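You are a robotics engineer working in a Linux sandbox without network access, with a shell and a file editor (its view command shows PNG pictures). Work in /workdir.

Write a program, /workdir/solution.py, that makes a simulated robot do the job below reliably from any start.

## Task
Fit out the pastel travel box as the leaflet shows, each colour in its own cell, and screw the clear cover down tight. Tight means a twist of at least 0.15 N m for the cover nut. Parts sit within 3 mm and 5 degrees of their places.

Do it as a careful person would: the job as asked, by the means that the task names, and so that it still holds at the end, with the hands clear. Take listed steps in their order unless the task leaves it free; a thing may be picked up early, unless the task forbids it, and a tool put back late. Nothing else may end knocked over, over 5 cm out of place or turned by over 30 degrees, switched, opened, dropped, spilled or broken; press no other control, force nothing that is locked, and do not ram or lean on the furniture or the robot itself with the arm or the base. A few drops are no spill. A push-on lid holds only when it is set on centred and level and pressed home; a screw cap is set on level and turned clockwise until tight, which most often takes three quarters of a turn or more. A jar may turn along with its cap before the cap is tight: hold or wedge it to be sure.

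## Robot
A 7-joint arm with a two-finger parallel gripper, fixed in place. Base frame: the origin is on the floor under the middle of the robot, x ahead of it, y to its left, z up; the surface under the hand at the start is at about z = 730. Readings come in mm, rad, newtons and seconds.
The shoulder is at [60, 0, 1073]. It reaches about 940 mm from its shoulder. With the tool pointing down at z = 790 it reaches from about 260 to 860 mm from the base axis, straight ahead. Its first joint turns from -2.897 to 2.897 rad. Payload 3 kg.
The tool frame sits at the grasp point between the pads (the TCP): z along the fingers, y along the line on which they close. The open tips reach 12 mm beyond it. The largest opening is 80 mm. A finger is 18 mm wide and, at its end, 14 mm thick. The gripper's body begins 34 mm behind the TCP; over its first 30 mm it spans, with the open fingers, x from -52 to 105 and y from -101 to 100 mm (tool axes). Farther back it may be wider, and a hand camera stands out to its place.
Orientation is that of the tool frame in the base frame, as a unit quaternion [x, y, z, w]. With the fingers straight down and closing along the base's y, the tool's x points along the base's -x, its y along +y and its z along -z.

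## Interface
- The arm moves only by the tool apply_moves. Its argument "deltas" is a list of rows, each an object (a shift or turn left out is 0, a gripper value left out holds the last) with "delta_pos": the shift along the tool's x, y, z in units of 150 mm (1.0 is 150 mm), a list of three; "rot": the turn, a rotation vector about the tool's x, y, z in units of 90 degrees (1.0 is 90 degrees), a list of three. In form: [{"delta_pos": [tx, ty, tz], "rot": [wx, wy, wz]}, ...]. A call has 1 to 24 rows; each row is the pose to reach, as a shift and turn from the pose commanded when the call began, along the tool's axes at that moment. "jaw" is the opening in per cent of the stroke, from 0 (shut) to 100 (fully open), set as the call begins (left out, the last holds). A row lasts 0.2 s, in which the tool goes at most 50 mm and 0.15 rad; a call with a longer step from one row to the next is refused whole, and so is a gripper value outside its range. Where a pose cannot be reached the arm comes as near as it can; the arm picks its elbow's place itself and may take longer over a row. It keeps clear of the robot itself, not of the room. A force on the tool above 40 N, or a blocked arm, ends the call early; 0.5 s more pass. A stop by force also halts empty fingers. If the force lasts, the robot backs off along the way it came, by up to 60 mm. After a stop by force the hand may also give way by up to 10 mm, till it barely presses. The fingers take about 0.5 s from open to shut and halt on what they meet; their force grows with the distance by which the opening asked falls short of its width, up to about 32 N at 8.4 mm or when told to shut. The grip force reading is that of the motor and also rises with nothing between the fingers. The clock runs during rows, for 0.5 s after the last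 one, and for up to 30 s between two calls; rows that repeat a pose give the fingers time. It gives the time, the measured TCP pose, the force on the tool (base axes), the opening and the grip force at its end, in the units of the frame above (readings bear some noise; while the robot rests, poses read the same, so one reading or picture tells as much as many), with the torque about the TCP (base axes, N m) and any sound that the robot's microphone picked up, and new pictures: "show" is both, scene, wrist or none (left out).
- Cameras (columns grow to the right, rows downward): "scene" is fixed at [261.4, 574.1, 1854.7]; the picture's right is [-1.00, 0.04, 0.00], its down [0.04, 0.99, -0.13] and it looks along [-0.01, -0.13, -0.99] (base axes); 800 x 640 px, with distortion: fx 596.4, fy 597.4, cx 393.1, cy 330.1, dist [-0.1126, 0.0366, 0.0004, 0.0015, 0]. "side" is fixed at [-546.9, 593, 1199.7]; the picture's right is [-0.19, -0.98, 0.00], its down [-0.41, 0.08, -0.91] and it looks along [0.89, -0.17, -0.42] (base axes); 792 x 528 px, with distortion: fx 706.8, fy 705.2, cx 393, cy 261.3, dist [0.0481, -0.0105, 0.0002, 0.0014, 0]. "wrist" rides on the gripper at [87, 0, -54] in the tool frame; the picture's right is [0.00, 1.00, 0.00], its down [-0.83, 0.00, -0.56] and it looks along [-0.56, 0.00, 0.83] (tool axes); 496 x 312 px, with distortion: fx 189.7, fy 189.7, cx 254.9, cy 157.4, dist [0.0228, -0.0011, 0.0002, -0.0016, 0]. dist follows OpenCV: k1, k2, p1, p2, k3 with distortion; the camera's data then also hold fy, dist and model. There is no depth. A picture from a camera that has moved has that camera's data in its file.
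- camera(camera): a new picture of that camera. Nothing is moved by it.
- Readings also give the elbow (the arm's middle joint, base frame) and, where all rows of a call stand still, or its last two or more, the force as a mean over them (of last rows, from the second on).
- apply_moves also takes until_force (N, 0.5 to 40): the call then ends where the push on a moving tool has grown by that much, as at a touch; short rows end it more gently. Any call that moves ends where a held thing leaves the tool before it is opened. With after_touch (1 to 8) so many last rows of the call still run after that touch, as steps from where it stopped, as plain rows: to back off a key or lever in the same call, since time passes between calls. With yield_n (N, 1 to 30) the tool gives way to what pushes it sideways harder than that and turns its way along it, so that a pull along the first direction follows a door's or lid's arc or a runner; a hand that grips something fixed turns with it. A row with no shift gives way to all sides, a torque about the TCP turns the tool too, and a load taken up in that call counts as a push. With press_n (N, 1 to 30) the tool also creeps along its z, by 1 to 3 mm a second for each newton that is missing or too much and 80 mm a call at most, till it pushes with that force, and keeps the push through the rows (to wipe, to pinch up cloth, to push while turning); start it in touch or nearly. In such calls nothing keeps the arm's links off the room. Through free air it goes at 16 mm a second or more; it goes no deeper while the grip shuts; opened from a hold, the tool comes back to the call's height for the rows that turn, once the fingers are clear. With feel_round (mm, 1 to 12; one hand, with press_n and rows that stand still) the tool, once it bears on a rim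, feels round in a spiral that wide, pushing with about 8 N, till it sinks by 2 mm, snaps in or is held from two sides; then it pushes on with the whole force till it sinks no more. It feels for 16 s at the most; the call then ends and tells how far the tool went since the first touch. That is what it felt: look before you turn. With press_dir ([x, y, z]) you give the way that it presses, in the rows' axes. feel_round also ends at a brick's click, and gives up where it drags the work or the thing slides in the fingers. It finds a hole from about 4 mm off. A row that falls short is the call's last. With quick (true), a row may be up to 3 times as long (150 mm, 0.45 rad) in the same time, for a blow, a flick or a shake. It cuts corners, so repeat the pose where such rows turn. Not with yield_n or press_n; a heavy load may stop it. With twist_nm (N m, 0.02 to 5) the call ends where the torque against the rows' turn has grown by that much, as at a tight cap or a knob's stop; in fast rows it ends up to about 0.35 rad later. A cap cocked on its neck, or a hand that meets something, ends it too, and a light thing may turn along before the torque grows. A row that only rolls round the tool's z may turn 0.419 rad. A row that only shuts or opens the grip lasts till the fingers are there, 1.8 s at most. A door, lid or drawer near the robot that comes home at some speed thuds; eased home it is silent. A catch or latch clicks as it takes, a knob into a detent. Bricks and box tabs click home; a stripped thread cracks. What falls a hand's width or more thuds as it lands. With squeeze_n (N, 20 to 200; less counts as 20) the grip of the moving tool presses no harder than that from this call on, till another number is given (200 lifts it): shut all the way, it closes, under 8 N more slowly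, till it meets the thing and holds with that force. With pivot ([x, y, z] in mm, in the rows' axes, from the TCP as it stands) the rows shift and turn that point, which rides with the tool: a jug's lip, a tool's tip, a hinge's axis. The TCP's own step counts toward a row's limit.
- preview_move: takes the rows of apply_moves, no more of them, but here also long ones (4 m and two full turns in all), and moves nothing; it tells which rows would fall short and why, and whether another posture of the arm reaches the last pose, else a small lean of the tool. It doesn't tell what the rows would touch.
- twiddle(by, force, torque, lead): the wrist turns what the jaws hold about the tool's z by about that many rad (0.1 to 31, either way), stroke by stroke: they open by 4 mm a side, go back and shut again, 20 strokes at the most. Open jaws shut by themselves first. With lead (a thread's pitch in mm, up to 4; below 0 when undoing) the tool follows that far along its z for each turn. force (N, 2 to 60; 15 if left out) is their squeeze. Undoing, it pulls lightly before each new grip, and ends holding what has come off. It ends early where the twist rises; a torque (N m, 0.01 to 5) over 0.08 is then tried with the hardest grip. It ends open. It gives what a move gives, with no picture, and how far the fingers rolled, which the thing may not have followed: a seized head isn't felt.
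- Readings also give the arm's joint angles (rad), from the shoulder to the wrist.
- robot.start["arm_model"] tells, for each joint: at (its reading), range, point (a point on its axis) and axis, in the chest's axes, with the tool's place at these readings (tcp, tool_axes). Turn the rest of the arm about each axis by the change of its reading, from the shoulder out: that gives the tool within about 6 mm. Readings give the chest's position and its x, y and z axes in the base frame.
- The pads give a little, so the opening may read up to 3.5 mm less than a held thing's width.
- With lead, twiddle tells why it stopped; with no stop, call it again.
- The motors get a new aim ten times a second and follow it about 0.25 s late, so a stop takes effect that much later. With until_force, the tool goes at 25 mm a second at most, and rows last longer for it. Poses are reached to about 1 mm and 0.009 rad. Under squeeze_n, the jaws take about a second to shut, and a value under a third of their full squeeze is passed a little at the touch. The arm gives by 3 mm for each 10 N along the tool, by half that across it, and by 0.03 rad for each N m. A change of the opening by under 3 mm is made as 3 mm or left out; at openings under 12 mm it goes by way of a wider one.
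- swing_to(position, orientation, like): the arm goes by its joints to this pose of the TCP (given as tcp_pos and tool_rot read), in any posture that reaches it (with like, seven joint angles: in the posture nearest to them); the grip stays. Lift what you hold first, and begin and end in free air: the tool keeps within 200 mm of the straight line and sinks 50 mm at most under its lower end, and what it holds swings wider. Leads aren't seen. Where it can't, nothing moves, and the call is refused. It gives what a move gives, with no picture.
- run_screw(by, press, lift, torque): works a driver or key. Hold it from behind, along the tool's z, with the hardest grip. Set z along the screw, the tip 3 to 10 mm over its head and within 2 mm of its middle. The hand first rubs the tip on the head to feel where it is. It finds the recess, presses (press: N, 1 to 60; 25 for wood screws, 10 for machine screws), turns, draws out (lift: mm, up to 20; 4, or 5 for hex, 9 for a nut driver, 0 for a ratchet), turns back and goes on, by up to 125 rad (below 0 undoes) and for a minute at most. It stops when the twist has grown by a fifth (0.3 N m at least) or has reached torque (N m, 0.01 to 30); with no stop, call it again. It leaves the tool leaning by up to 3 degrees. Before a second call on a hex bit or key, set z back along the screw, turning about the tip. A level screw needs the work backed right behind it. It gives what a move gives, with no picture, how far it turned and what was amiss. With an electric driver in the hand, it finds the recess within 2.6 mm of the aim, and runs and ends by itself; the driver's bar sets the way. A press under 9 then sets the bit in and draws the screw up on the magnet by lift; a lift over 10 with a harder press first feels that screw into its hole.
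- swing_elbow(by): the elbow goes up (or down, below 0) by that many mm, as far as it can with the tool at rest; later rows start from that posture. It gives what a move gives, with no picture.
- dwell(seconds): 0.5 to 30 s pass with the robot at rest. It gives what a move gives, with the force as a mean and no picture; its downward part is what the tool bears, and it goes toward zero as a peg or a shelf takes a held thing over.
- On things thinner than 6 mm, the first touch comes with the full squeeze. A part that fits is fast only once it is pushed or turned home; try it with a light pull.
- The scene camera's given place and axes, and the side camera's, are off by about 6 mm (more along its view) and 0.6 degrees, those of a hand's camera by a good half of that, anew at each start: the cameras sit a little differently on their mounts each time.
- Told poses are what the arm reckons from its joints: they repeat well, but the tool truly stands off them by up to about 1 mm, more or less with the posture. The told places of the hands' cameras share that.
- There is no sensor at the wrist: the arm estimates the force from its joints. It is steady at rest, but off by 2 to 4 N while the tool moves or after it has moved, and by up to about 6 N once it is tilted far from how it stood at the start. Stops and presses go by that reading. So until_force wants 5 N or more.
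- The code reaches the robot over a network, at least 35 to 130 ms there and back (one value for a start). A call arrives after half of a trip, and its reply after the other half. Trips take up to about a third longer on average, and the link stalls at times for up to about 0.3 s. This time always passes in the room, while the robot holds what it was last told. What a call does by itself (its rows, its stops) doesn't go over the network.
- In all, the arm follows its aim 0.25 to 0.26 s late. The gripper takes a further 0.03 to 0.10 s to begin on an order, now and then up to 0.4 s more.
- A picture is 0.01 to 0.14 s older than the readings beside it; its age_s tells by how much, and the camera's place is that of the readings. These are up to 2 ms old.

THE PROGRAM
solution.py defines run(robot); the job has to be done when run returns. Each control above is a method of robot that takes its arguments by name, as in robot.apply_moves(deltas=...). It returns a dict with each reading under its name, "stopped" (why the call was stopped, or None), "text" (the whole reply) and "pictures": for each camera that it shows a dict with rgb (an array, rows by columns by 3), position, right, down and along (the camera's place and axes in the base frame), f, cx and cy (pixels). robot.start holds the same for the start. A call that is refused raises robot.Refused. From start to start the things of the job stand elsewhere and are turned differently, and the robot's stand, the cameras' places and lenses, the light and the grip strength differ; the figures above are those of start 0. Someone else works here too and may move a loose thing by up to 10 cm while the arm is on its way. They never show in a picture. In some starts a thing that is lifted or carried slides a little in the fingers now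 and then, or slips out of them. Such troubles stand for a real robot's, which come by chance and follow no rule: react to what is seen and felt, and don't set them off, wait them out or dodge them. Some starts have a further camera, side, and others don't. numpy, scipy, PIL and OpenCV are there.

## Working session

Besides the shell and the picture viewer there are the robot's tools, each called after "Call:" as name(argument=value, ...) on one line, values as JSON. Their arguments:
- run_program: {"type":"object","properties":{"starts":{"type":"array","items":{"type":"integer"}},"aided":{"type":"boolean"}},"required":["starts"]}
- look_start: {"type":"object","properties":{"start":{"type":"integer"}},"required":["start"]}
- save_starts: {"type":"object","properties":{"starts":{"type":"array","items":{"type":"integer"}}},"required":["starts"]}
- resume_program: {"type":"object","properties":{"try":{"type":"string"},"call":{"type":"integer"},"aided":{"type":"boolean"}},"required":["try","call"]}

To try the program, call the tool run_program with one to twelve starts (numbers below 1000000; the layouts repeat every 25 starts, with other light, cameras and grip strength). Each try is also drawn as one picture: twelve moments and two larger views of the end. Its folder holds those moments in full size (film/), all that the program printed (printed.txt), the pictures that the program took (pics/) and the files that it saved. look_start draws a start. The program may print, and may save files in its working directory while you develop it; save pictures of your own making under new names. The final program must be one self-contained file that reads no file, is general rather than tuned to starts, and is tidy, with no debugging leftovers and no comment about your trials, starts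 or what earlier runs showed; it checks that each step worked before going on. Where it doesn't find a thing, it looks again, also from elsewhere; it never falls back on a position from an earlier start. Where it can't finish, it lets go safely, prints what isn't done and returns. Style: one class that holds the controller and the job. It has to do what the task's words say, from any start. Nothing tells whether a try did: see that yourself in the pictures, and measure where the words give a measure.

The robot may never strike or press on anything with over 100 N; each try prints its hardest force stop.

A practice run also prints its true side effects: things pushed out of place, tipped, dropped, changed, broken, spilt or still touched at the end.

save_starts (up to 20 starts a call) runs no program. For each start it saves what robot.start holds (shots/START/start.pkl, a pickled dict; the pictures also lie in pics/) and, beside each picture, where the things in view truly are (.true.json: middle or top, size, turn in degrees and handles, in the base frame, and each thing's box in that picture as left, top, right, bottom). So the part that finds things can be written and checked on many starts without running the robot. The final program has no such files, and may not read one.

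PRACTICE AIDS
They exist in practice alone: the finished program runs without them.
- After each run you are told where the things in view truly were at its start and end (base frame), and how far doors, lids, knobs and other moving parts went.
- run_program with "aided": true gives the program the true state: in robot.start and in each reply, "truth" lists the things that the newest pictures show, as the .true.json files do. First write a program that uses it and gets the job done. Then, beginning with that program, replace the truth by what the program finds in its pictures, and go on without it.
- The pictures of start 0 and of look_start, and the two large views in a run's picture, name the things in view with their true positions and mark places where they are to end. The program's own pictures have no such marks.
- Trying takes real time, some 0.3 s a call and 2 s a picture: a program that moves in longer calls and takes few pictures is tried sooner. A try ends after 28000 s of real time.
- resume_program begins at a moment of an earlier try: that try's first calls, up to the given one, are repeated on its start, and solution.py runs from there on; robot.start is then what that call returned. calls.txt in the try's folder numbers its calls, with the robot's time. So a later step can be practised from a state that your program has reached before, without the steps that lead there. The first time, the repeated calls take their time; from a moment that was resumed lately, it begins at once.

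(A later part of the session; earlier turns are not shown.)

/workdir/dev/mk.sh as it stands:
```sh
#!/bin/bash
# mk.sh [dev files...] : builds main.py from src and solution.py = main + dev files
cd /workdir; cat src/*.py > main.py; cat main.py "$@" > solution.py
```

```bash
cd /workdir && cat src/h_job.py; cat dev/log.py; cat dev/fault.py
```

```text
    # ---- the job ----

    def present(self, step):
        """Bring the held part just over its place; give the tool pose that seats it."""
        def goal():
            pose = self.seat(step.kind, self.grip, step.place)
            if pose is None:
                raise Trouble(f"the {step.kind.name} does not sit well in the fingers")
            return pose

        def above(height):
            pose = goal()
            sunk = (self.box @ step.place - pose @ self.grip)[2, 3]
            return shift(z=step.kind.entry + height + sunk) @ pose

        turning = 1.5 if step.kind is COVER else 0.3
        self.measure_grip(self.watch_box(lambda: above(50)), (3, 0.4, 3, 0.3, 4, turning))
        for _ in range(3):
            if self.measure_grip(self.watch_box(lambda: above(0), 1), (2, 0.4, 2, 0.3, 3, turning)) < 2:
                break
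        self.move(above(-4))
        return goal()

    def insert(self, kind, goal):
        """Lower the held part, feeling round for the opening wherever it catches."""
        for reach in (0, 1.2, 1.2, 2, 2, 3):
            if reach:
                part, angles = self.aim @ self.grip, np.radians(np.arange(22) * 50)
                radii = reach * np.minimum(1, 0.3 + np.arange(22) / 14)
                sway = 0 if kind is NUT else np.degrees(0.7 / kind.half[0])
                path = [nudge((r * np.cos(a), r * np.sin(a), -2, 0, 0, sway * r * np.sin(a * 0.45)))
                        for a, r in zip(angles, radii)] + [shift(z=-2)]
                self.follow([part @ row @ inv(self.grip) for row in path])
            stopped = self.move(shift(z=goal[2, 3] - self.aim[2, 3] - 3) @ self.aim, 4, until_force=6)
            if self.width < 1.5:
                raise Trouble(f"the {kind.name} left the fingers")
            if not stopped or self.tool[2, 3] - goal[2, 3] < kind.slack:
                return
        self.move(shift(z=goal[2, 3] + kind.entry + 10 - self.aim[2, 3]) @ self.aim, 5)
        raise Trouble(f"the {kind.name} does not go in")

    def press(self, step, along):
        """Push on a divider's top with the shut fingers; give how far it stands proud."""
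        poses = [self.box @ step.place @ shift(along, 0, 8) @ turn("z", yaw) @ DOWN @ shift(z=-TIP) for yaw in (0, 180)]
        pose = min(filter(self.reaches, poses), key=lambda p: abs(self.attitude(p)[2] - self.attitude(self.aim)[2]))
        self.travel(shift(z=28) @ pose, opening=0)
        self.move(shift(z=14) @ pose)
        self.move(shift(z=-4) @ pose, 2.5, until_force=8)
        proud = self.tool[2, 3] - pose[2, 3]
        self.move(shift(z=28) @ pose)
        return proud

    def deviation(self, step):
        """Take a close look at a fitted part; give its pose relative to its place."""
        kind, yaw = step.kind, azimuth((inv(self.bench) @ self.aim)[:3, 0])
        view = self.watch_box(lambda: self.vantage((self.box @ step.place)[:3, 3], yaw, 110 + kind.half[0] / 2))
        place = self.box @ step.place
        if kind is PASTEL:
            score, pose = self.spot_in_cell(place, view)
            present = score > 0.24 and self.misfit(self.shade(kind, pose, [view]), step.colour) < 0.55
        else:
            hiding = [solid for solid in self.fixtures() if norm((solid[0] - place)[:3, 3]) > 1]
            pose, quality = self.fit(kind, place, [view], (3, 3, 0.4, 0.3, 0.3, min(3, 120 / kind.half[0])), hiding)
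            present = quality > 0.27
        if not present:
            raise Trouble(f"the {step.name} is not in its place")
        return inv(place) @ pose

    def align(self, step):
        """Check a pastel in its cell, and draw it to the middle under the finger tips if it lies off."""
        for distance, angle in ((1.4, 2.5), (1.6, 3), (2, 3.5), (2.3, 4)):
            error = self.deviation(step)
            if is_small(error, distance, angle):
                return
            top = self.box @ step.place @ shift(z=9.5)
            start = top @ shift(*error[:2, 3]) @ turn("z", azimuth(error[:3, 0]))
            touch = self.fingertip([shift(z=1.5) @ top], self.fixtures(), (90, 270))
            if touch is None:
                break
            self.drag(start @ touch, top @ touch)
        raise Trouble(f"the {step.name} does not lie straight")

    def wrench(self, way):
        """Give a nut three quarters of a turn; tell whether it stood so fast that its flats forced the fingers apart.

        That takes about twice the twist that counts as tight, and shows more clearly than the arm's torque does.
        """
        self.set_jaws(0)
        narrowest = self.width
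        if narrowest < 20:
            raise Trouble("the fingers did not close on the nut")
        for _ in range(18):
            self.follow([self.aim @ turn("z", 15 * way)])
            narrowest = min(narrowest, self.width)
            if self.width > narrowest + 1:
                return True
        self.set_jaws(NUT.opening)
        back = [self.aim @ turn("z", -way * angle) for angle in np.linspace(22.5, 270, 12)]
        self.follow(back + [back[-1] @ shift(z=0.75 * PITCH * way)])
        return False

    def tighten(self, step):
        """Screw a nut down till it is tight; if it binds before it is down, undo it a little and go on."""
        def over(height, way=1):
            bearing = self.attitude(self.box @ step.place @ DOWN)[1]
            return shift(*carry(self.box @ step.place, UP * height)) @ turn("z", bearing + 220 + 135 * way) @ DOWN

        proud, fast = 5, False
        for _ in range(8):
            view = self.watch_box(lambda: over(50), 4, NUT.opening)
            nut, quality = self.fit(NUT, self.box @ step.place @ shift(z=proud), [view], (0.3, 0.3, 3, 0, 0, 0))
            if quality < 0.3:
                raise Trouble("the nut is not on its stud")
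            proud = max(0, (nut - self.box @ step.place)[2, 3])
            if fast and proud < 2.8:
                return
            way, strokes = (-1, 1) if fast else (1, 5)
            self.travel(over(30, way))
            self.move(over(proud + 8.5, way), 5, until_force=8)
            fast = any(self.wrench(way) for _ in range(strokes)) and way > 0
            proud = (self.aim - self.box @ step.place)[2, 3] - 8.5
            self.release(NUT.opening)
        raise Trouble("the nut does not get tight")

    def choose(self, step):
        """The loose part for a step; of several, one in the box or else the one nearest to the leaflet."""
        parts = [part for part in self.parts if part.kind is step.kind and part.colour == step.colour]
        if not parts:
            raise Trouble(f"the {step.name} is not to be seen")
        return min(parts, key=lambda part: (not self.over_box(part.pose[:3, 3]),
                                            gaps([(part.pose, np.ones(3))], moved(self.bench, LEAFLET.solids)).min()))

    def fetch(self, step, part):
        """Take a part, setting it down and taking it anew till the grip is fit for its place."""
        for _ in range(5):
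            self.make_way(part, step.place)
            if self.take(part, step.place):
                return
            if step.kind in DIVIDERS and abs(self.grip[1, 2]) > 0.7:
                self.stand_up()
            else:
                self.park()
        raise Trouble(f"there is no good grip on the {step.name}")

    def bring(self, step, part):
        """Fetch a part and put it in its place. A nut that slips right down its stud is upside down."""
        for _ in range(3):
            self.fetch(step, part)
            goal = self.present(step)
            if step.kind is PASTEL:
                self.move(goal, 4, until_force=6)
            else:
                self.insert(step.kind, goal)
            if step.kind is not NUT or self.tool[2, 3] > goal[2, 3] + 3:
                part.pose = self.box @ step.place
                return self.release(step.kind.opening)
            self.rise(40)
            self.park()
            part.pose = part.pose @ turn("x", 180)
        raise Trouble("the nut does not catch its thread")

    def install(self, step):
        """Fit one part and check it. A pastel that is in its cell or a nut that is on its stud stays there."""
        kind, part = step.kind, self.choose(step)
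        x, y, z = carry(inv(self.box @ step.place), part.pose[:3, 3])
        aside = max(abs(x), abs(y))
        if not (kind is PASTEL and aside < 10 and z < 3 or kind is NUT and aside < 4 and z < 12):
            self.bring(step, part)
        if kind is NUT:
            self.tighten(step)
        if kind in DIVIDERS and max(abs(self.press(step, sign * kind.half[0] * 0.7)) for sign in (1, -1)) > 2:
            raise Trouble(f"the {step.name} is not home")
        if kind is PASTEL:
            self.align(step)
        elif not is_small(self.deviation(step), 3, 5):
            raise Trouble(f"the {step.name} is not in its place")
        self.parts = [other for other in self.parts if other is not part]
        step.done = True

    def recheck(self, step):
        """Look at a fitted pastel once more; one that has shifted is fitted again."""
        if not step.done:
            return self.install(step)
        step.done = False
        if not is_small(self.deviation(step), 2.3, 4):
            raise Trouble(f"the {step.name} has shifted")
        step.done = True

    def let_go(self):
        """Put down what is held and take the empty hand up."""
        if self.held and self.width > 1.5:
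            self.rise(30)
            self.regain_box()
            self.park()
        self.held = self.grip = None
        self.set_jaws(min(80, self.width + 8))
        self.rise(60)

    def persist(self, action, step=None):
        """Try an action till it works, finding out anew where things are after each mishap."""
        for attempt in range(ATTEMPTS):
            try:
                if attempt and self.box is not None:
                    self.let_go()
                    if step:
                        self.regain_box()
                        self.survey(step)
                return action(step) if step else action()
            except (Trouble, self.robot.Refused):
                if attempt == ATTEMPTS - 1:
                    raise

    def work(self):
        try:
            self.persist(self.find_box)
            self.persist(self.survey)
            for step in self.steps:
                for earlier in self.steps:
                    if step.kind is COVER and earlier.kind is PASTEL:
                        self.persist(self.recheck, earlier)
                self.persist(self.install, step)
            print("The box is fitted out and both nuts are tight.")
        except (Trouble, self.robot.Refused) as trouble:
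            print(f"Stopped: {trouble}. Not done:", ", ".join(step.name for step in self.steps if not step.done))
        try:
            self.let_go()
        except (Trouble, self.robot.Refused):
            self.move(shift(z=-150) @ self.aim, 4, until_force=5)
            self.release(min(80, self.width + 10))


def run(robot):
    BoxFitter(robot).work()


import pickle, time, traceback
np.set_printoptions(precision=1,suppress=True,linewidth=200)
class Dev(BoxFitter):
    def __init__(s,robot):
        s.log=[]; s.tag=''; s.t0=time.time(); s.time=0; s.calls=0; s.dbg=open('dbg.txt','w',buffering=1); s.states=[]; s.depth=0; super().__init__(robot); s.calls=0
    def p(s,*a): print(f'{s.calls:4d} {s.time:6.1f}',' '*s.depth,*a,file=s.dbg)
    def note(s,r):
        s.time=r['time_s']; s.reply=r; s.calls+=1; super().note(r); getattr(s,'ws',[]).append(s.width)
        snd=[l for l in r['text'].split('\n') if 'sound' in l.lower()]
        if s.bench is not None and (r['stopped'] or snd or 'strokes' in r): s.p('STOP' if r['stopped'] else 'note',s.inb(s.tool),'F',s.box[:3,:3].T@s.force,'w',s.width,(r['stopped'] or '')[:90],snd or '',r.get('fingers rolled',''))
        return r
    def look(s,camera='wrist'):
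        o=s.robot.camera(camera=camera); s.calls+=1; p=o['pictures'][camera]; v=s.view_of(p,camera=='wrist'); v.n=len(s.log)
        s.log.append(dict(p,tool=s.tool,width=s.width,cam=camera,tag=s.tag,truth=o.get('truth'),time=s.time,box=s.box,grip=s.grip,held=s.held and s.held.kind.name,done=[t.done for t in s.steps])); return v
    def fmt(s,L): return f"[{L[0,3]:.1f} {L[1,3]:.1f} {L[2,3]:.1f} | {azimuth(L[:3,0]):.1f} p{np.degrees(np.arcsin(np.clip(L[2,0],-1,1))):.1f} r{np.degrees(np.arctan2(L[2,1],abs(L[2,2]))):.1f}]"
    def loc(s,T): return s.fmt(inv(s.bench)@T)
    def inb(s,T): return s.fmt(inv(s.box)@T)
    def save(s):
        pickle.dump(dict(log=s.log,box=s.box,bench=s.bench,lens=s.lens,white=s.white,start={k:v for k,v in s.robot.start.items() if k!='pictures'}),open('log.pkl','wb'))
    def snap(s):
        s.states.append(dict(call=s.calls,box=s.box,bench=s.bench,lens=s.lens,white=s.white,aim=s.aim,done=[t.done for t in s.steps],parts=[(p.kind.name,p.colour,p.pose,p.quality) for p in s.parts]))
        pickle.dump(s.states,open('states.pkl','wb'))
    def fit(s,kind,pose,views,*a,**k):
        r=super().fit(kind,pose,views,*a,**k); s.q0=getattr(s,'q',0); s.q=r[1]; return r
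    def settle(s,g):
        e=inv(g)@s.tool; c=s.calls; super().settle(g)
        if s.calls>c and (norm(e[:3,3])>2 or abs(s.joints[2])>.6): s.p('settle',s.loc(g),e[:3,3],rotation_of(e),s.joints)
    def find_box(s):
        super().find_box(); s.p('box',s.loc(s.box),'lens',s.lens[:3,3],rotation_of(s.lens))
    def push(s,a,way,*o):
        s.p('push',s.loc(a),s.bench[:3,:3].T@way); r=super().push(a,way,*o); s.p('pushed',round(r,1)); return r
    def survey(s,*a):
        s.tag='survey'; super().survey(*a); s.p('survey',len(s.parts),'to pic',len(s.log)-1)
        for p in s.parts: s.p('   ',p.colour or p.kind.name,round(p.quality,2),s.loc(p.pose))
    def plan_grasp(s,*a):
        t=time.time(); g=super().plan_grasp(*a); s.gt=time.time()-t
        if g: s.g=g
        elif len(a)<3: s.p('no grasp',s.loc(a[0].pose),round(s.gt,1))
        return g
    def drag(s,a,b):
        s.p('drag',s.loc(a),'->',s.loc(b)); return super().drag(a,b)
    def locate(s,part,views):
        try: super().locate(part,views)
        finally: s.p('locate',[v.n for v in views],part.colour or '',s.loc(part.pose),round(part.quality,2))
    def take(s,part,place):
        s.tag='take'
        try: return super().take(part,place)
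        finally:
            if hasattr(s,'g'): s.p('take',s.loc(s.g.tool),f'gap {s.g.gap:.1f} cost {s.g.cost:.1f} direct {s.g.direct} t {s.gt:.1f} w {s.width}',s.fmt(s.grip) if s.held else '')
    def fit_box(s,pose,view,spread):
        p,q=super().fit_box(pose,view,spread); s.p('box',[view.n],s.fmt(inv(s.box)@p),round(s.q0,2),round(s.q,2),'LOW'*int(q<.3)); return p,q
    def measure_grip(s,view,*a):
        r=super().measure_grip(view,*a); s.p('grip',view.n,s.fmt(s.grip),round(s.q0,2),round(s.q,2),round(r,1)); return r
    def present(s,step):
        s.tag='present'; g=super().present(step); s.p('goal',s.inb(g),'off',s.fmt(inv(g)@s.tool)); return g
    def wrench(s,w):
        s.ws=[]; a=s.inb(s.tool); j=s.joints[6]; r=super().wrench(w); s.p('wrench',r,a,*s.ws,'j7',round(j,1),round(s.joints[6],1),'F',s.force); return r
    def press(s,*a):
        r=super().press(*a); s.p('proud',round(r,1)); return r
    def deviation(s,step):
        s.tag='inspect'; r=np.eye(4)
        try: r=super().deviation(step); return r
        finally: s.p('inspect',len(s.log)-1,s.fmt(r),round(s.q,2),step.colour or '')
    def spot_in_cell(s,*a):
        r=super().spot_in_cell(*a); s.q=r[0]; return r
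    def follow(s,path,**o):
        r=super().follow(path,**o)
        if r=='the arm fell short': s.p('SHORT',s.loc(path[-1]),'at',s.loc(s.tool),s.joints,[l for l in s.reply['text'].split('\n') if 'row' in l][:2])
        return r
    def restore(s,S):
        s.box,s.bench,s.lens,s.white,s.aim=(np.array(S[k]) for k in ('box','bench','lens','white','aim'))
        for t,d in zip(s.steps,S['done']): t.done=d
        s.parts=[SimpleNamespace(kind=[k for k in KINDS if k.name==n][0],colour=c,pose=np.array(p),quality=q) for n,c,p,q in S['parts']]
    def rise(s,h):
        super().rise(h)
    def set_down(s,pose):
        s.p('set down',s.loc(pose)); super().set_down(pose)
    def install(s,step):
        s.snap(); s.p('==',s.steps.index(step) if False else [t is step for t in s.steps].index(True),step.colour or step.kind.name,f'real {time.time()-s.t0:.0f}'); s.depth=2
        try: super().install(step)
        except Trouble as t: s.p('TROUBLE',t); raise
        finally: s.depth=0
    def regain_box(s):
        b=s.box; super().regain_box(); s.p('regain',len(s.log)-1,s.fmt(inv(b)@s.box))
    def let_go(s):
        s.p('== recover'); s.tag='recover'
        try: super().let_go()
        except Trouble as t: s.p('TROUBLE',t); raise
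def run(robot):
    s=Dev(robot)
    try: s.work()
    except Exception: s.p(traceback.format_exc()); raise
    finally: s.save(); print('done',sum(t.done for t in s.steps),'real',round(time.time()-s.t0))

class Faulty(Dev):
    def __init__(s,robot):
        super().__init__(robot)
        r=s.rng=np.random.default_rng(int(robot.start['pictures']['scene']['rgb'].sum()))
        s.faults={int(r.integers(0,5)):'drop', int(r.integers(5,9)):'part', int(r.integers(9,13)):'box', int(r.integers(13,17)):'drop', 17:r.choice(['drop','none']), int(r.integers(18,20)):'drop'}
    def idx(s,step): return [t is step for t in s.steps].index(True)
    def install(s,step):
        k=s.faults.get(s.idx(step)); a=s.rng.uniform(0,2*np.pi); d=s.rng.uniform(20,90)
        if k in('part','box'):
            del s.faults[s.idx(step)]; s.p('FAULT',k,round(d))
            if k=='part': p=s.choose(step); p.pose=shift(d*np.cos(a),d*np.sin(a))@p.pose@turn('z',s.rng.uniform(-30,30))
            else: s.box=s.box@shift(d*np.cos(a),.6*d*np.sin(a))@turn('z',s.rng.uniform(-10,10))
        super().install(step)
    def present(s,step):
        if s.faults.get(s.idx(step))=='drop':
            del s.faults[s.idx(step)]
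            goal=shift(z=step.kind.entry+50)@s.seat(step.kind,s.grip,step.place)
            line=s.line(shift(z=max(0,goal[2,3]-s.aim[2,3]-10))@s.aim,goal,10)
            near=[p for p in line if (abs(carry(inv(s.box),p[:3,3])[:2])<(175,85)).all()]
            s.travel(near[s.rng.integers(len(near))]); s.p('FAULT drop',s.inb(s.tool@s.grip))
            s.set_jaws(s.width+8); s.set_jaws(0); raise Trouble('dropped')
        return super().present(step)
def run(robot):
    s=Faulty(robot)
    try: s.work()
    except Exception: s.p(traceback.format_exc()); raise
    finally: s.save(); print('done',sum(t.done for t in s.steps),'real',round(time.time()-s.t0))
```

```bash
cd /workdir && dev/mk.sh dev/log.py && python -c "import ast;ast.parse(open('solution.py').read())" && df -h /workdir | tail -1 && du -sh runs && cat dev/last.sh dev/tr.sh dev/sm.py dev/rs.sh
```

```text
/dev/vda        252G   11G   71G  13% /
7.9G	runs
#!/bin/bash
d=$(ls -d /workdir/runs/* | tail -1); echo $d; sed 's/stopped in row \([0-9]*\): the force on the tool changed.*/row \1/; s/^.\{12\}//' $d/dbg.txt | grep -v "${1:-XXX}" | cut -c1-140 | head -${2:-60}
#!/bin/bash
# tr.sh prefix : troubles per run
for d in /workdir/runs/$1_*; do echo "# $(basename $d)"; awk '/== [0-9]/{s=$4" "$5} /TROUBLE|sound|Error|left the/{sub(/ +TROUBLE/,""); print "  ["s"]",substr($0,1,150)}' $d/dbg.txt; done
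import sys,re,glob
for p in sorted(glob.glob('/workdir/runs/'+sys.argv[1]+'_*'),key=lambda p:int(p.split('start')[1])):
    out=[];cur=None;pres=False
    for l in open(p+'/dbg.txt'):
        w=l.split()
        if len(w)>3 and w[2]=='==' and w[3]!='recover': cur=[w[3],0,'']; out.append(cur); pres=False
        elif cur and len(w)>3:
            if w[2]=='goal': pres=True
            elif w[2]=='STOP' and pres and 'twist' not in l: cur[1]+=1
            elif w[2] in('proud','box'): pres=False; cur[1]-=(w[2]=='proud' and not cur[2]); cur[2]=cur[2] or (' ' if w[2]=='proud' else '')
            elif w[2]=='inspect':
                m=re.search(r'\[(\S+) (\S+) (\S+) \| (\S+)',l); e=[float(x) for x in m.groups()]
                if (e[0]**2+e[1]**2)**.5>float(sys.argv[2]) or abs(e[3])>2 or (q:=float(l.split("] ")[1].split()[0]))<.4: cur[2]=f"({e[0]},{e[1]},{e[3]}° q{q})"
            elif w[2]=='TROUBLE': cur[2]+='!'
            elif w[2] in('set','shove'): cur[2]+=w[2][:2]
    print(p.split('start')[1],' '.join(f"{n}{'w'*max(0,k-1)}{e.strip()}" for n,k,e in out if k>1 or e.strip()))
#!/bin/bash
# rs.sh run index 'python statements using s'
cd /workdir; python dev/st.py $1 $2 > /tmp/state.py; printf 'def JOB(s):\n    %s\n' "$3" >> /tmp/state.py; dev/mk.sh dev/log.py /tmp/state.py dev/x9.py; python -c "import solution"
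```

Call:
run_program(starts=[96,100,109,112,122,104,83,85,86,98,99,101])

```text
start 96: the program ran to its end; ended at 1480 s after 1052 calls; force stops 0; side effects: none; picture: runs/049_start96/film.png
truly, at the start (base frame, mm): pastel travel box middle [500.0, 387.0, 764.0], turned -45.0 degrees; short divider middle [380.0, 636.0, 747.0], turned -59.0 degrees; short divider middle [556.0, 511.0, 747.0], turned -45.0 degrees; short divider middle [570.0, 191.0, 747.0], turned -128.0 degrees; long divider middle [397.0, 284.0, 747.0], turned -45.0 degrees; long divider middle [423.0, 310.0, 747.0], turned -45.0 degrees; jumbo pastel middle [238.0, 432.0, 748.0], turned -27.0 degrees; jumbo pastel middle [184.0, 771.0, 739.0], turned -53.0 degrees; jumbo pastel middle [133.0, 626.0, 746.0], turned 148.0 degrees; jumbo pastel middle [165.0, 686.0, 739.0], turned -145.0 degrees; jumbo pastel middle [173.0, 529.0, 748.0], turned -19.0 degrees; jumbo pastel middle [328.0, 629.0, 748.0], turned -48.0 degrees; jumbo pastel middle [223.0, 614.0, 748.0], turned -133.0 degrees; jumbo pastel middle [280.0, 747.0, 748.0], turned 77.0 degrees; jumbo pastel middle [363.0, 544.0, 748.0], turned 169.0 degrees; jumbo pastel middle [368.0, 726.0, 748.0], turned -126.0 degrees
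truly, at the end (base frame, mm): pastel travel box middle [505.0, 388.0, 764.0], turned -46.0 degrees; short divider middle [513.0, 395.0, 755.0], turned -136.0 degrees; short divider middle [468.0, 440.0, 755.0], turned 44.0 degrees; short divider middle [557.0, 349.0, 755.0], turned -136.0 degrees; long divider middle [499.0, 381.0, 755.0], turned -46.0 degrees; long divider middle [526.0, 408.0, 755.0], turned -46.0 degrees; jumbo pastel middle [473.0, 489.0, 756.0], turned -45.0 degrees; jumbo pastel middle [518.0, 443.0, 756.0], turned -46.0 degrees; jumbo pastel middle [563.0, 397.0, 756.0], turned 134.0 degrees; jumbo pastel middle [606.0, 353.0, 756.0], turned 134.0 degrees; jumbo pastel middle [446.0, 462.0, 756.0], turned -46.0 degrees; jumbo pastel middle [491.0, 417.0, 756.0], turned -46.0 degrees; jumbo pastel middle [534.0, 371.0, 756.0], turned 135.0 degrees; jumbo pastel middle [578.0, 326.0, 756.0], turned -46.0 degrees; jumbo pastel middle [419.0, 436.0, 756.0], turned 134.0 degrees; jumbo pastel middle [463.0, 391.0, 756.0], turned 134.0 degrees
The box is fitted out and both nuts are tight.
done 20 real 1827

start 100: the program ran to its end; ended at 1195 s after 911 calls; force stops 1, the hardest at 40 N; side effects: none; picture: runs/049_start100/film.png
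truly, at the start (base frame, mm): pastel travel box middle [429.0, 387.0, 764.0], turned -45.0 degrees; short divider middle [203.0, 771.0, 745.0], turned 126.0 degrees; short divider middle [448.0, 571.0, 747.0], turned -45.0 degrees; short divider middle [593.0, 404.0, 747.0], turned -45.0 degrees; long divider middle [327.0, 284.0, 747.0], turned -45.0 degrees; long divider middle [352.0, 310.0, 747.0], turned -45.0 degrees; jumbo pastel middle [215.0, 587.0, 748.0], turned -46.0 degrees; jumbo pastel middle [98.0, 517.0, 748.0], turned 58.0 degrees; jumbo pastel middle [150.0, 436.0, 748.0], turned 30.0 degrees; jumbo pastel middle [122.0, 667.0, 748.0], turned -89.0 degrees; jumbo pastel middle [51.0, 560.0, 748.0], turned 67.0 degrees; jumbo pastel middle [375.0, 713.0, 748.0], turned -93.0 degrees; jumbo pastel middle [175.0, 634.0, 748.0], turned 51.0 degrees; jumbo pastel middle [315.0, 571.0, 748.0], turned -49.0 degrees; jumbo pastel middle [186.0, 525.0, 748.0], turned -101.0 degrees; jumbo pastel middle [273.0, 696.0, 748.0], turned -106.0 degrees
truly, at the end (base frame, mm): pastel travel box middle [433.0, 391.0, 764.0], turned -45.0 degrees; short divider middle [485.0, 353.0, 755.0], turned 46.0 degrees; short divider middle [394.0, 443.0, 755.0], turned -134.0 degrees; short divider middle [440.0, 398.0, 755.0], turned 45.0 degrees; long divider middle [427.0, 384.0, 755.0], turned -45.0 degrees; long divider middle [453.0, 411.0, 755.0], turned -45.0 degrees; jumbo pastel middle [398.0, 492.0, 756.0], turned -44.0 degrees; jumbo pastel middle [443.0, 448.0, 756.0], turned -44.0 degrees; jumbo pastel middle [488.0, 403.0, 756.0], turned -45.0 degrees; jumbo pastel middle [535.0, 357.0, 756.0], turned 136.0 degrees; jumbo pastel middle [370.0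, 466.0, 756.0], turned -44.0 degrees; jumbo pastel middle [417.0, 421.0, 756.0], turned -45.0 degrees; jumbo pastel middle [463.0, 375.0, 756.0], turned -44.0 degrees; jumbo pastel middle [510.0, 329.0, 756.0], turned -44.0 degrees; jumbo pastel middle [345.0, 437.0, 756.0], turned -45.0 degrees; jumbo pastel middle [391.0, 392.0, 756.0], turned -45.0 degrees
The box is fitted out and both nuts are tight.
done 20 real 1728

start 109: the program ran to its end; ended at 1262 s after 949 calls; force stops 0; side effects: none; picture: runs/049_start109/film.png
truly, at the start (base frame, mm): pastel travel box middle [442.0, 446.0, 764.0], turned -45.0 degrees; short divider middle [391.0, 678.0, 747.0], turned -45.0 degrees; short divider middle [499.0, 570.0, 747.0], turned -45.0 degrees; short divider middle [606.0, 462.0, 747.0], turned -45.0 degrees; long divider middle [306.0, 334.0, 747.0], turned 129.0 degrees; long divider middle [365.0, 369.0, 747.0], turned -45.0 degrees; jumbo pastel middle [71.0, 764.0, 739.0], turned 91.0 degrees; jumbo pastel middle [134.0, 551.0, 748.0], turned 11.0 degrees; jumbo pastel middle [286.0, 588.0, 748.0], turned -51.0 degrees; jumbo pastel middle [86.0, 592.0, 748.0], turned 13.0 degrees; jumbo pastel middle [157.0, 708.0, 748.0], turned -24.0 degrees; jumbo pastel middle [218.0, 820.0, 748.0], turned -14.0 degrees; jumbo pastel middle [35.0, 705.0, 739.0], turned -1.0 degrees; jumbo pastel middle [382.0, 768.0, 748.0], turned -56.0 degrees; jumbo pastel middle [214.0, 539.0, 748.0], turned 50.0 degrees; jumbo pastel middle [285.0, 707.0, 748.0], turned -41.0 degrees
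truly, at the end (base frame, mm): pastel travel box middle [438.0, 451.0, 764.0], turned -45.0 degrees; short divider middle [400.0, 503.0, 755.0], turned -135.0 degrees; short divider middle [445.0, 458.0, 755.0], turned -135.0 degrees; short divider middle [491.0, 413.0, 755.0], turned 45.0 degrees; long divider middle [432.0, 444.0, 755.0], turned 135.0 degrees; long divider middle [459.0, 472.0, 755.0], turned -45.0 degrees; jumbo pastel middle [405.0, 553.0, 756.0], turned 135.0 degrees; jumbo pastel middle [449.0, 508.0, 756.0], turned -45.0 degrees; jumbo pastel middle [496.0, 462.0, 756.0], turned -45.0 degrees; jumbo pastel middle [542.0, 415.0, 756.0], turned -46.0 degrees; jumbo pastel middle [379.0, 525.0, 756.0], turned -45.0 degrees; jumbo pastel middle [421.0, 482.0, 756.0], turned 134.0 degrees; jumbo pastel middle [470.0, 435.0, 756.0], turned -45.0 degrees; jumbo pastel middle [514.0, 389.0, 756.0], turned -46.0 degrees; jumbo pastel middle [352.0, 497.0, 756.0], turned -45.0 degrees; jumbo pastel middle [398.0, 453.0, 756.0], turned -46.0 degrees
The box is fitted out and both nuts are tight.
done 20 real 1687

start 112: the program ran to its end; ended at 1182 s after 930 calls; force stops 1, the hardest at 40 N; side effects: none; picture: runs/049_start112/film.png
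truly, at the start (base frame, mm): pastel travel box middle [465.0, 422.0, 764.0], turned -45.0 degrees; short divider middle [400.0, 763.0, 747.0], turned -95.0 degrees; short divider middle [521.0, 547.0, 747.0], turned -45.0 degrees; short divider middle [629.0, 439.0, 747.0], turned -45.0 degrees; long divider middle [392.0, 265.0, 747.0], turned 123.0 degrees; long divider middle [387.0, 345.0, 747.0], turned -45.0 degrees; jumbo pastel middle [268.0, 414.0, 748.0], turned -48.0 degrees; jumbo pastel middle [130.0, 794.0, 739.0], turned -49.0 degrees; jumbo pastel middle [333.0, 595.0, 748.0], turned -113.0 degrees; jumbo pastel middle [204.0, 555.0, 748.0], turned 15.0 degrees; jumbo pastel middle [134.0, 525.0, 748.0], turned 176.0 degrees; jumbo pastel middle [363.0, 663.0, 748.0], turned 104.0 degrees; jumbo pastel middle [212.0, 730.0, 748.0], turned -129.0 degrees; jumbo pastel middle [281.0, 762.0, 748.0], turned -144.0 degrees; jumbo pastel middle [49.0, 710.0, 739.0], turned -176.0 degrees; jumbo pastel middle [229.0, 820.0, 739.0], turned -123.0 degrees
truly, at the end (base frame, mm): pastel travel box middle [467.0, 423.0, 764.0], turned -45.0 degrees; short divider middle [520.0, 385.0, 755.0], turned -135.0 degrees; short divider middle [474.0, 430.0, 755.0], turned -135.0 degrees; short divider middle [429.0, 475.0, 755.0], turned 45.0 degrees; long divider middle [461.0, 417.0, 755.0], turned 135.0 degrees; long divider middle [487.0, 443.0, 755.0], turned -45.0 degrees; jumbo pastel middle [434.0, 524.0, 756.0], turned -45.0 degrees; jumbo pastel middle [479.0, 479.0, 756.0], turned -45.0 degrees; jumbo pastel middle [524.0, 434.0, 756.0], turned 135.0 degrees; jumbo pastel middle [569.0, 388.0, 756.0], turned -45.0 degrees; jumbo pastel middle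 [407.0, 497.0, 756.0], turned 135.0 degrees; jumbo pastel middle [452.0, 453.0, 756.0], turned 136.0 degrees; jumbo pastel middle [497.0, 407.0, 756.0], turned 135.0 degrees; jumbo pastel middle [542.0, 362.0, 756.0], turned 135.0 degrees; jumbo pastel middle [379.0, 470.0, 756.0], turned 135.0 degrees; jumbo pastel middle [425.0, 425.0, 756.0], turned 135.0 degrees
The box is fitted out and both nuts are tight.
done 20 real 1684

start 122: the program ran to its end; ended at 1060 s after 887 calls; force stops 0; side effects: none; picture: runs/049_start122/film.png
truly, at the start (base frame, mm): pastel travel box middle [480.0, 414.0, 764.0], turned -45.0 degrees; short divider middle [382.0, 710.0, 747.0], turned -149.0 degrees; short divider middle [536.0, 539.0, 747.0], turned -45.0 degrees; short divider middle [644.0, 431.0, 747.0], turned -45.0 degrees; long divider middle [378.0, 312.0, 747.0], turned -45.0 degrees; long divider middle [403.0, 337.0, 747.0], turned -45.0 degrees; jumbo pastel middle [287.0, 611.0, 748.0], turned 158.0 degrees; jumbo pastel middle [6.0, 651.0, 739.0], turned 131.0 degrees; jumbo pastel middle [74.0, 784.0, 739.0], turned -15.0 degrees; jumbo pastel middle [225.0, 485.0, 748.0], turned -170.0 degrees; jumbo pastel middle [138.0, 545.0, 748.0], turned 108.0 degrees; jumbo pastel middle [285.0, 703.0, 748.0], turned 115.0 degrees; jumbo pastel middle [210.0, 652.0, 748.0], turned -38.0 degrees; jumbo pastel middle [376.0, 625.0, 748.0], turned 81.0 degrees; jumbo pastel middle [109.0, 716.0, 739.0], turned -3.0 degrees; jumbo pastel middle [268.0, 787.0, 748.0], turned 38.0 degrees
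truly, at the end (base frame, mm): pastel travel box middle [485.0, 413.0, 764.0], turned -45.0 degrees; short divider middle [538.0, 374.0, 755.0], turned -135.0 degrees; short divider middle [447.0, 465.0, 755.0], turned 45.0 degrees; short divider middle [493.0, 420.0, 755.0], turned 45.0 degrees; long divider middle [479.0, 406.0, 755.0], turned -45.0 degrees; long divider middle [506.0, 433.0, 755.0], turned -45.0 degrees; jumbo pastel middle [451.0, 515.0, 756.0], turned 135.0 degrees; jumbo pastel middle [496.0, 470.0, 756.0], turned 135.0 degrees; jumbo pastel middle [543.0, 423.0, 756.0], turned -45.0 degrees; jumbo pastel middle [588.0, 378.0, 756.0], turned 135.0 degrees; jumbo pastel middle [425.0, 488.0, 756.0], turned 136.0 degrees; jumbo pastel middle [470.0, 442.0, 756.0], turned 135.0 degrees; jumbo pastel middle [516.0, 396.0, 756.0], turned -45.0 degrees; jumbo pastel middle [560.0, 352.0, 756.0], turned 135.0 degrees; jumbo pastel middle [397.0, 461.0, 756.0], turned -45.0 degrees; jumbo pastel middle [443.0, 416.0, 756.0], turned -44.0 degrees
The box is fitted out and both nuts are tight.
done 20 real 1458

start 104: the program ran to its end; ended at 1222 s after 943 calls; force stops 0; side effects: none; picture: runs/049_start104/film.png
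truly, at the start (base frame, mm): pastel travel box middle [493.0, -323.0, 764.0], turned -135.0 degrees; short divider middle [917.0, -109.0, 738.0], turned 124.0 degrees; short divider middle [617.0, -380.0, 747.0], turned -135.0 degrees; short divider middle [510.0, -487.0, 747.0], turned -135.0 degrees; long divider middle [390.0, -221.0, 747.0], turned -135.0 degrees; long divider middle [416.0, -246.0, 747.0], turned -135.0 degrees; jumbo pastel middle [861.0, 78.0, 739.0], turned 76.0 degrees; jumbo pastel middle [692.0, -61.0, 748.0], turned 57.0 degrees; jumbo pastel middle [611.0, -130.0, 748.0], turned -8.0 degrees; jumbo pastel middle [697.0, 63.0, 748.0], turned -46.0 degrees; jumbo pastel middle [635.0, 8.0, 748.0], turned 18.0 degrees; jumbo pastel middle [812.0, -269.0, 748.0], turned -39.0 degrees; jumbo pastel middle [579.0, -67.0, 748.0], turned -45.0 degrees; jumbo pastel middle [723.0, -244.0, 748.0], turned -33.0 degrees; jumbo pastel middle [541.0, -111.0, 748.0], turned -108.0 degrees; jumbo pastel middle [846.0, -185.0, 748.0], turned -100.0 degrees
truly, at the end (base frame, mm): pastel travel box middle [495.0, -320.0, 764.0], turned -135.0 degrees; short divider middle [457.0, -372.0, 755.0], turned 135.0 degrees; short divider middle [502.0, -327.0, 755.0], turned 135.0 degrees; short divider middle [548.0, -282.0, 755.0], turned -45.0 degrees; long divider middle [489.0, -314.0, 755.0], turned -135.0 degrees; long divider middle [515.0, -341.0, 755.0], turned -135.0 degrees; jumbo pastel middle [597.0, -286.0, 756.0], turned 45.0 degrees; jumbo pastel middle [552.0, -331.0, 756.0], turned 45.0 degrees; jumbo pastel middle [506.0, -377.0, 756.0], turned 45.0 degrees; jumbo pastel middle [461.0, -421.0, 756.0], turned -135.0 degrees; jumbo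 pastel middle [571.0, -259.0, 756.0], turned 45.0 degrees; jumbo pastel middle [526.0, -303.0, 756.0], turned -136.0 degrees; jumbo pastel middle [481.0, -349.0, 756.0], turned -135.0 degrees; jumbo pastel middle [435.0, -395.0, 756.0], turned -136.0 degrees; jumbo pastel middle [545.0, -233.0, 756.0], turned -135.0 degrees; jumbo pastel middle [500.0, -276.0, 756.0], turned -135.0 degrees
The box is fitted out and both nuts are tight.
done 20 real 1719

start 83: the program ran to its end; ended at 1146 s after 906 calls; force stops 0; side effects: none; picture: runs/049_start83/film.png
truly, at the start (base frame, mm): pastel travel box middle [419.0, 422.0, 764.0], turned -44.0 degrees; short divider middle [363.0, 653.0, 747.0], turned -44.0 degrees; short divider middle [410.0, 571.0, 747.0], turned -39.0 degrees; short divider middle [582.0, 442.0, 747.0], turned -44.0 degrees; long divider middle [320.0, 275.0, 747.0], turned 138.0 degrees; long divider middle [343.0, 343.0, 747.0], turned -44.0 degrees; jumbo pastel middle [96.0, 744.0, 739.0], turned 56.0 degrees; jumbo pastel middle [99.0, 631.0, 748.0], turned -46.0 degrees; jumbo pastel middle [13.0, 576.0, 748.0], turned -61.0 degrees; jumbo pastel middle [1.0, 652.0, 739.0], turned 35.0 degrees; jumbo pastel middle [153.0, 677.0, 748.0], turned 8.0 degrees; jumbo pastel middle [317.0, 624.0, 748.0], turned 83.0 degrees; jumbo pastel middle [197.0, 610.0, 748.0], turned 25.0 degrees; jumbo pastel middle [331.0, 733.0, 748.0], turned -37.0 degrees; jumbo pastel middle [234.0, 514.0, 748.0], turned -84.0 degrees; jumbo pastel middle [265.0, 762.0, 748.0], turned 138.0 degrees
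truly, at the end (base frame, mm): pastel travel box middle [409.0, 408.0, 764.0], turned -44.0 degrees; short divider middle [370.0, 460.0, 755.0], turned -134.0 degrees; short divider middle [462.0, 371.0, 755.0], turned -134.0 degrees; short divider middle [416.0, 415.0, 755.0], turned 46.0 degrees; long divider middle [403.0, 401.0, 755.0], turned 136.0 degrees; long divider middle [429.0, 429.0, 755.0], turned -44.0 degrees; jumbo pastel middle [373.0, 510.0, 756.0], turned -44.0 degrees; jumbo pastel middle [420.0, 464.0, 756.0], turned -44.0 degrees; jumbo pastel middle [466.0, 419.0, 756.0], turned -44.0 degrees; jumbo pastel middle [511.0, 375.0, 756.0], turned -44.0 degrees; jumbo pastel middle [348.0, 482.0, 756.0], turned -44.0 degrees; jumbo pastel middle [394.0, 436.0, 756.0], turned 136.0 degrees; jumbo pastel middle [439.0, 393.0, 756.0], turned -44.0 degrees; jumbo pastel middle [484.0, 348.0, 756.0], turned -44.0 degrees; jumbo pastel middle [321.0, 455.0, 756.0], turned -44.0 degrees; jumbo pastel middle [368.0, 410.0, 756.0], turned 136.0 degrees
The box is fitted out and both nuts are tight.
done 20 real 1653

start 85: the program ran to its end; ended at 1169 s after 881 calls; force stops 0; side effects: none; picture: runs/049_start85/film.png
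truly, at the start (base frame, mm): pastel travel box middle [577.0, 70.0, 764.0], turned -90.0 degrees; short divider middle [716.0, 367.0, 747.0], turned -137.0 degrees; short divider middle [705.0, 118.0, 747.0], turned -90.0 degrees; short divider middle [705.0, -34.0, 747.0], turned -90.0 degrees; long divider middle [432.0, 70.0, 747.0], turned -90.0 degrees; long divider middle [468.0, 70.0, 747.0], turned -90.0 degrees; jumbo pastel middle [504.0, 449.0, 748.0], turned -32.0 degrees; jumbo pastel middle [493.0, 307.0, 748.0], turned 66.0 degrees; jumbo pastel middle [505.0, 517.0, 739.0], turned -173.0 degrees; jumbo pastel middle [415.0, 243.0, 748.0], turned -162.0 degrees; jumbo pastel middle [561.0, 262.0, 748.0], turned 5.0 degrees; jumbo pastel middle [627.0, 363.0, 748.0], turned -93.0 degrees; jumbo pastel middle [528.0, 576.0, 739.0], turned 73.0 degrees; jumbo pastel middle [627.0, 281.0, 748.0], turned -94.0 degrees; jumbo pastel middle [612.0, 452.0, 748.0], turned 30.0 degrees; jumbo pastel middle [677.0, 450.0, 748.0], turned -59.0 degrees
truly, at the end (base frame, mm): pastel travel box middle [579.0, 66.0, 764.0], turned -90.0 degrees; short divider middle [589.0, 2.0, 755.0], turned 180.0 degrees; short divider middle [589.0, 130.0, 755.0], turned 0.0 degrees; short divider middle [589.0, 66.0, 755.0], turned 0.0 degrees; long divider middle [570.0, 66.0, 755.0], turned -90.0 degrees; long divider middle [608.0, 66.0, 755.0], turned -90.0 degrees; jumbo pastel middle [627.0, 160.0, 756.0], turned -90.0 degrees; jumbo pastel middle [627.0, 96.0, 756.0], turned 90.0 degrees; jumbo pastel middle [626.0, 33.0, 756.0], turned 90.0 degrees; jumbo pastel middle [626.0, -31.0, 756.0], turned 90.0 degrees; jumbo pastel middle [589.0, 161.0, 756.0],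 turned -90.0 degrees; jumbo pastel middle [589.0, 96.0, 756.0], turned -90.0 degrees; jumbo pastel middle [589.0, 33.0, 756.0], turned 90.0 degrees; jumbo pastel middle [589.0, -30.0, 756.0], turned -90.0 degrees; jumbo pastel middle [551.0, 161.0, 756.0], turned 90.0 degrees; jumbo pastel middle [550.0, 98.0, 756.0], turned -91.0 degrees
The box is fitted out and both nuts are tight.
done 20 real 1680

start 86: the program ran to its end; ended at 1202 s after 917 calls; force stops 0; side effects: none; picture: runs/049_start86/film.png
truly, at the start (base frame, mm): pastel travel box middle [594.0, 15.0, 764.0], turned -89.0 degrees; short divider middle [696.0, 130.0, 747.0], turned -82.0 degrees; short divider middle [721.0, 64.0, 747.0], turned -89.0 degrees; short divider middle [723.0, -88.0, 747.0], turned -89.0 degrees; long divider middle [449.0, 13.0, 747.0], turned -89.0 degrees; long divider middle [485.0, 13.0, 747.0], turned -89.0 degrees; jumbo pastel middle [581.0, 307.0, 748.0], turned -90.0 degrees; jumbo pastel middle [603.0, 414.0, 748.0], turned -24.0 degrees; jumbo pastel middle [531.0, 286.0, 748.0], turned -154.0 degrees; jumbo pastel middle [449.0, 346.0, 748.0], turned -58.0 degrees; jumbo pastel middle [446.0, 241.0, 748.0], turned 89.0 degrees; jumbo pastel middle [733.0, 320.0, 748.0], turned -139.0 degrees; jumbo pastel middle [451.0, 507.0, 739.0], turned 178.0 degrees; jumbo pastel middle [667.0, 315.0, 748.0], turned -160.0 degrees; jumbo pastel middle [522.0, 225.0, 748.0], turned -85.0 degrees; jumbo pastel middle [692.0, 245.0, 748.0], turned -34.0 degrees
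truly, at the end (base frame, mm): pastel travel box middle [573.0, 15.0, 764.0], turned -90.0 degrees; short divider middle [582.0, -49.0, 755.0], turned 180.0 degrees; short divider middle [583.0, 79.0, 755.0], turned 0.0 degrees; short divider middle [582.0, 15.0, 755.0], turned 0.0 degrees; long divider middle [564.0, 15.0, 755.0], turned -90.0 degrees; long divider middle [601.0, 15.0, 755.0], turned -90.0 degrees; jumbo pastel middle [621.0, 111.0, 756.0], turned -90.0 degrees; jumbo pastel middle [620.0, 46.0, 756.0], turned -90.0 degrees; jumbo pastel middle [620.0, -18.0, 756.0], turned 90.0 degrees; jumbo pastel middle [620.0, -81.0, 756.0], turned -90.0 degrees; jumbo pastel middle [583.0, 110.0, 756.0], turned 90.0 degrees; jumbo pastel middle [583.0, 47.0, 756.0], turned -90.0 degrees; jumbo pastel middle [582.0, -17.0, 756.0], turned 90.0 degrees; jumbo pastel middle [582.0, -81.0, 756.0], turned 90.0 degrees; jumbo pastel middle [544.0, 110.0, 756.0], turned -90.0 degrees; jumbo pastel middle [545.0, 47.0, 756.0], turned -91.0 degrees
The box is fitted out and both nuts are tight.
done 20 real 1667

start 98: the program ran to its end; ended at 1141 s after 894 calls; force stops 0; side effects: none; picture: runs/049_start98/film.png
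truly, at the start (base frame, mm): pastel travel box middle [507.0, 389.0, 764.0], turned -44.0 degrees; short divider middle [453.0, 620.0, 747.0], turned -44.0 degrees; short divider middle [562.0, 514.0, 747.0], turned -44.0 degrees; short divider middle [671.0, 408.0, 747.0], turned -44.0 degrees; long divider middle [406.0, 285.0, 747.0], turned -44.0 degrees; long divider middle [431.0, 311.0, 747.0], turned -44.0 degrees; jumbo pastel middle [268.0, 595.0, 748.0], turned -133.0 degrees; jumbo pastel middle [121.0, 718.0, 739.0], turned 30.0 degrees; jumbo pastel middle [324.0, 524.0, 748.0], turned -44.0 degrees; jumbo pastel middle [115.0, 618.0, 744.0], turned 132.0 degrees; jumbo pastel middle [178.0, 471.0, 748.0], turned 122.0 degrees; jumbo pastel middle [375.0, 591.0, 748.0], turned -4.0 degrees; jumbo pastel middle [208.0, 624.0, 748.0], turned 25.0 degrees; jumbo pastel middle [331.0, 722.0, 748.0], turned -36.0 degrees; jumbo pastel middle [265.0, 469.0, 748.0], turned -158.0 degrees; jumbo pastel middle [302.0, 673.0, 748.0], turned 0.0 degrees
truly, at the end (base frame, mm): pastel travel box middle [508.0, 386.0, 764.0], turned -45.0 degrees; short divider middle [470.0, 438.0, 755.0], turned -135.0 degrees; short divider middle [516.0, 393.0, 755.0], turned -135.0 degrees; short divider middle [561.0, 348.0, 755.0], turned 45.0 degrees; long divider middle [502.0, 379.0, 755.0], turned -45.0 degrees; long divider middle [529.0, 406.0, 755.0], turned -45.0 degrees; jumbo pastel middle [474.0, 486.0, 756.0], turned 135.0 degrees; jumbo pastel middle [519.0, 442.0, 756.0], turned -45.0 degrees; jumbo pastel middle [566.0, 396.0, 756.0], turned -45.0 degrees; jumbo pastel middle [611.0, 351.0, 756.0], turned 136.0 degrees; jumbo pastel middle [448.0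, 459.0, 756.0], turned 135.0 degrees; jumbo pastel middle [492.0, 416.0, 756.0], turned -45.0 degrees; jumbo pastel middle [538.0, 370.0, 756.0], turned -45.0 degrees; jumbo pastel middle [584.0, 324.0, 756.0], turned -45.0 degrees; jumbo pastel middle [421.0, 433.0, 756.0], turned 135.0 degrees; jumbo pastel middle [465.0, 389.0, 756.0], turned -44.0 degrees
The box is fitted out and both nuts are tight.
done 20 real 1603

start 99: the program ran to its end; ended at 1144 s after 921 calls; force stops 0; side effects: none; picture: runs/049_start99/film.png
truly, at the start (base frame, mm): pastel travel box middle [424.0, 350.0, 764.0], turned -43.0 degrees; short divider middle [365.0, 580.0, 747.0], turned -43.0 degrees; short divider middle [476.0, 476.0, 747.0], turned -43.0 degrees; short divider middle [587.0, 372.0, 747.0], turned -43.0 degrees; long divider middle [324.0, 244.0, 747.0], turned -43.0 degrees; long divider middle [349.0, 271.0, 747.0], turned -43.0 degrees; jumbo pastel middle [-15.0, 612.0, 739.0], turned 90.0 degrees; jumbo pastel middle [123.0, 521.0, 748.0], turned -161.0 degrees; jumbo pastel middle [206.0, 576.0, 748.0], turned -165.0 degrees; jumbo pastel middle [171.0, 640.0, 748.0], turned 145.0 degrees; jumbo pastel middle [84.0, 696.0, 739.0], turned 133.0 degrees; jumbo pastel middle [195.0, 737.0, 746.0], turned 117.0 degrees; jumbo pastel middle [189.0, 499.0, 748.0], turned 58.0 degrees; jumbo pastel middle [285.0, 598.0, 748.0], turned -152.0 degrees; jumbo pastel middle [222.0, 443.0, 748.0], turned -39.0 degrees; jumbo pastel middle [252.0, 673.0, 748.0], turned -166.0 degrees
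truly, at the end (base frame, mm): pastel travel box middle [420.0, 353.0, 764.0], turned -43.0 degrees; short divider middle [380.0, 404.0, 755.0], turned -133.0 degrees; short divider middle [427.0, 360.0, 755.0], turned -133.0 degrees; short divider middle [474.0, 317.0, 755.0], turned 47.0 degrees; long divider middle [415.0, 347.0, 755.0], turned -43.0 degrees; long divider middle [440.0, 374.0, 755.0], turned -43.0 degrees; jumbo pastel middle [383.0, 454.0, 756.0], turned 137.0 degrees; jumbo pastel middle [430.0, 409.0, 756.0], turned 137.0 degrees; jumbo pastel middle [477.0, 366.0, 756.0], turned 137.0 degrees; jumbo pastel middle [524.0, 322.0, 756.0], turned 137.0 degrees; jumbo pastel middle [357.0, 426.0, 756.0], turned 137.0 degrees; jumbo pastel middle [405.0, 382.0, 756.0], turned 137.0 degrees; jumbo pastel middle [450.0, 340.0, 756.0], turned -42.0 degrees; jumbo pastel middle [498.0, 295.0, 756.0], turned 137.0 degrees; jumbo pastel middle [331.0, 398.0, 756.0], turned -43.0 degrees; jumbo pastel middle [377.0, 355.0, 756.0], turned 137.0 degrees
The box is fitted out and both nuts are tight.
done 20 real 1654

start 101: the program ran to its end; ended at 1133 s after 906 calls; force stops 0; side effects: none; picture: runs/049_start101/film.png
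truly, at the start (base frame, mm): pastel travel box middle [429.0, 387.0, 764.0], turned -45.0 degrees; short divider middle [378.0, 619.0, 747.0], turned -45.0 degrees; short divider middle [325.0, 684.0, 747.0], turned -126.0 degrees; short divider middle [593.0, 404.0, 747.0], turned -45.0 degrees; long divider middle [352.0, 221.0, 747.0], turned 135.0 degrees; long divider middle [352.0, 310.0, 747.0], turned -45.0 degrees; jumbo pastel middle [204.0, 674.0, 748.0], turned -28.0 degrees; jumbo pastel middle [126.0, 648.0, 748.0], turned 48.0 degrees; jumbo pastel middle [183.0, 558.0, 748.0], turned -105.0 degrees; jumbo pastel middle [6.0, 692.0, 739.0], turned -20.0 degrees; jumbo pastel middle [289.0, 524.0, 748.0], turned -144.0 degrees; jumbo pastel middle [323.0, 609.0, 748.0], turned 16.0 degrees; jumbo pastel middle [120.0, 748.0, 739.0], turned 138.0 degrees; jumbo pastel middle [436.0, 553.0, 748.0], turned -126.0 degrees; jumbo pastel middle [218.0, 433.0, 748.0], turned 64.0 degrees; jumbo pastel middle [186.0, 762.0, 745.0], turned 133.0 degrees
truly, at the end (base frame, mm): pastel travel box middle [430.0, 387.0, 764.0], turned -45.0 degrees; short divider middle [392.0, 439.0, 755.0], turned -135.0 degrees; short divider middle [483.0, 348.0, 755.0], turned -135.0 degrees; short divider middle [437.0, 393.0, 755.0], turned 45.0 degrees; long divider middle [424.0, 380.0, 755.0], turned 135.0 degrees; long divider middle [451.0, 406.0, 755.0], turned -45.0 degrees; jumbo pastel middle [397.0, 487.0, 756.0], turned -46.0 degrees; jumbo pastel middle [442.0, 442.0, 756.0], turned -45.0 degrees; jumbo pastel middle [487.0, 397.0, 756.0], turned 135.0 degrees; jumbo pastel middle [532.0, 352.0, 756.0], turned -45.0 degrees; jumbo pastel middle [370.0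, 462.0, 756.0], turned 135.0 degrees; jumbo pastel middle [415.0, 416.0, 756.0], turned -45.0 degrees; jumbo pastel middle [461.0, 370.0, 756.0], turned 134.0 degrees; jumbo pastel middle [505.0, 325.0, 756.0], turned 135.0 degrees; jumbo pastel middle [344.0, 434.0, 756.0], turned 135.0 degrees; jumbo pastel middle [389.0, 389.0, 756.0], turned 134.0 degrees
The box is fitted out and both nuts are tight.
done 20 real 1568
```

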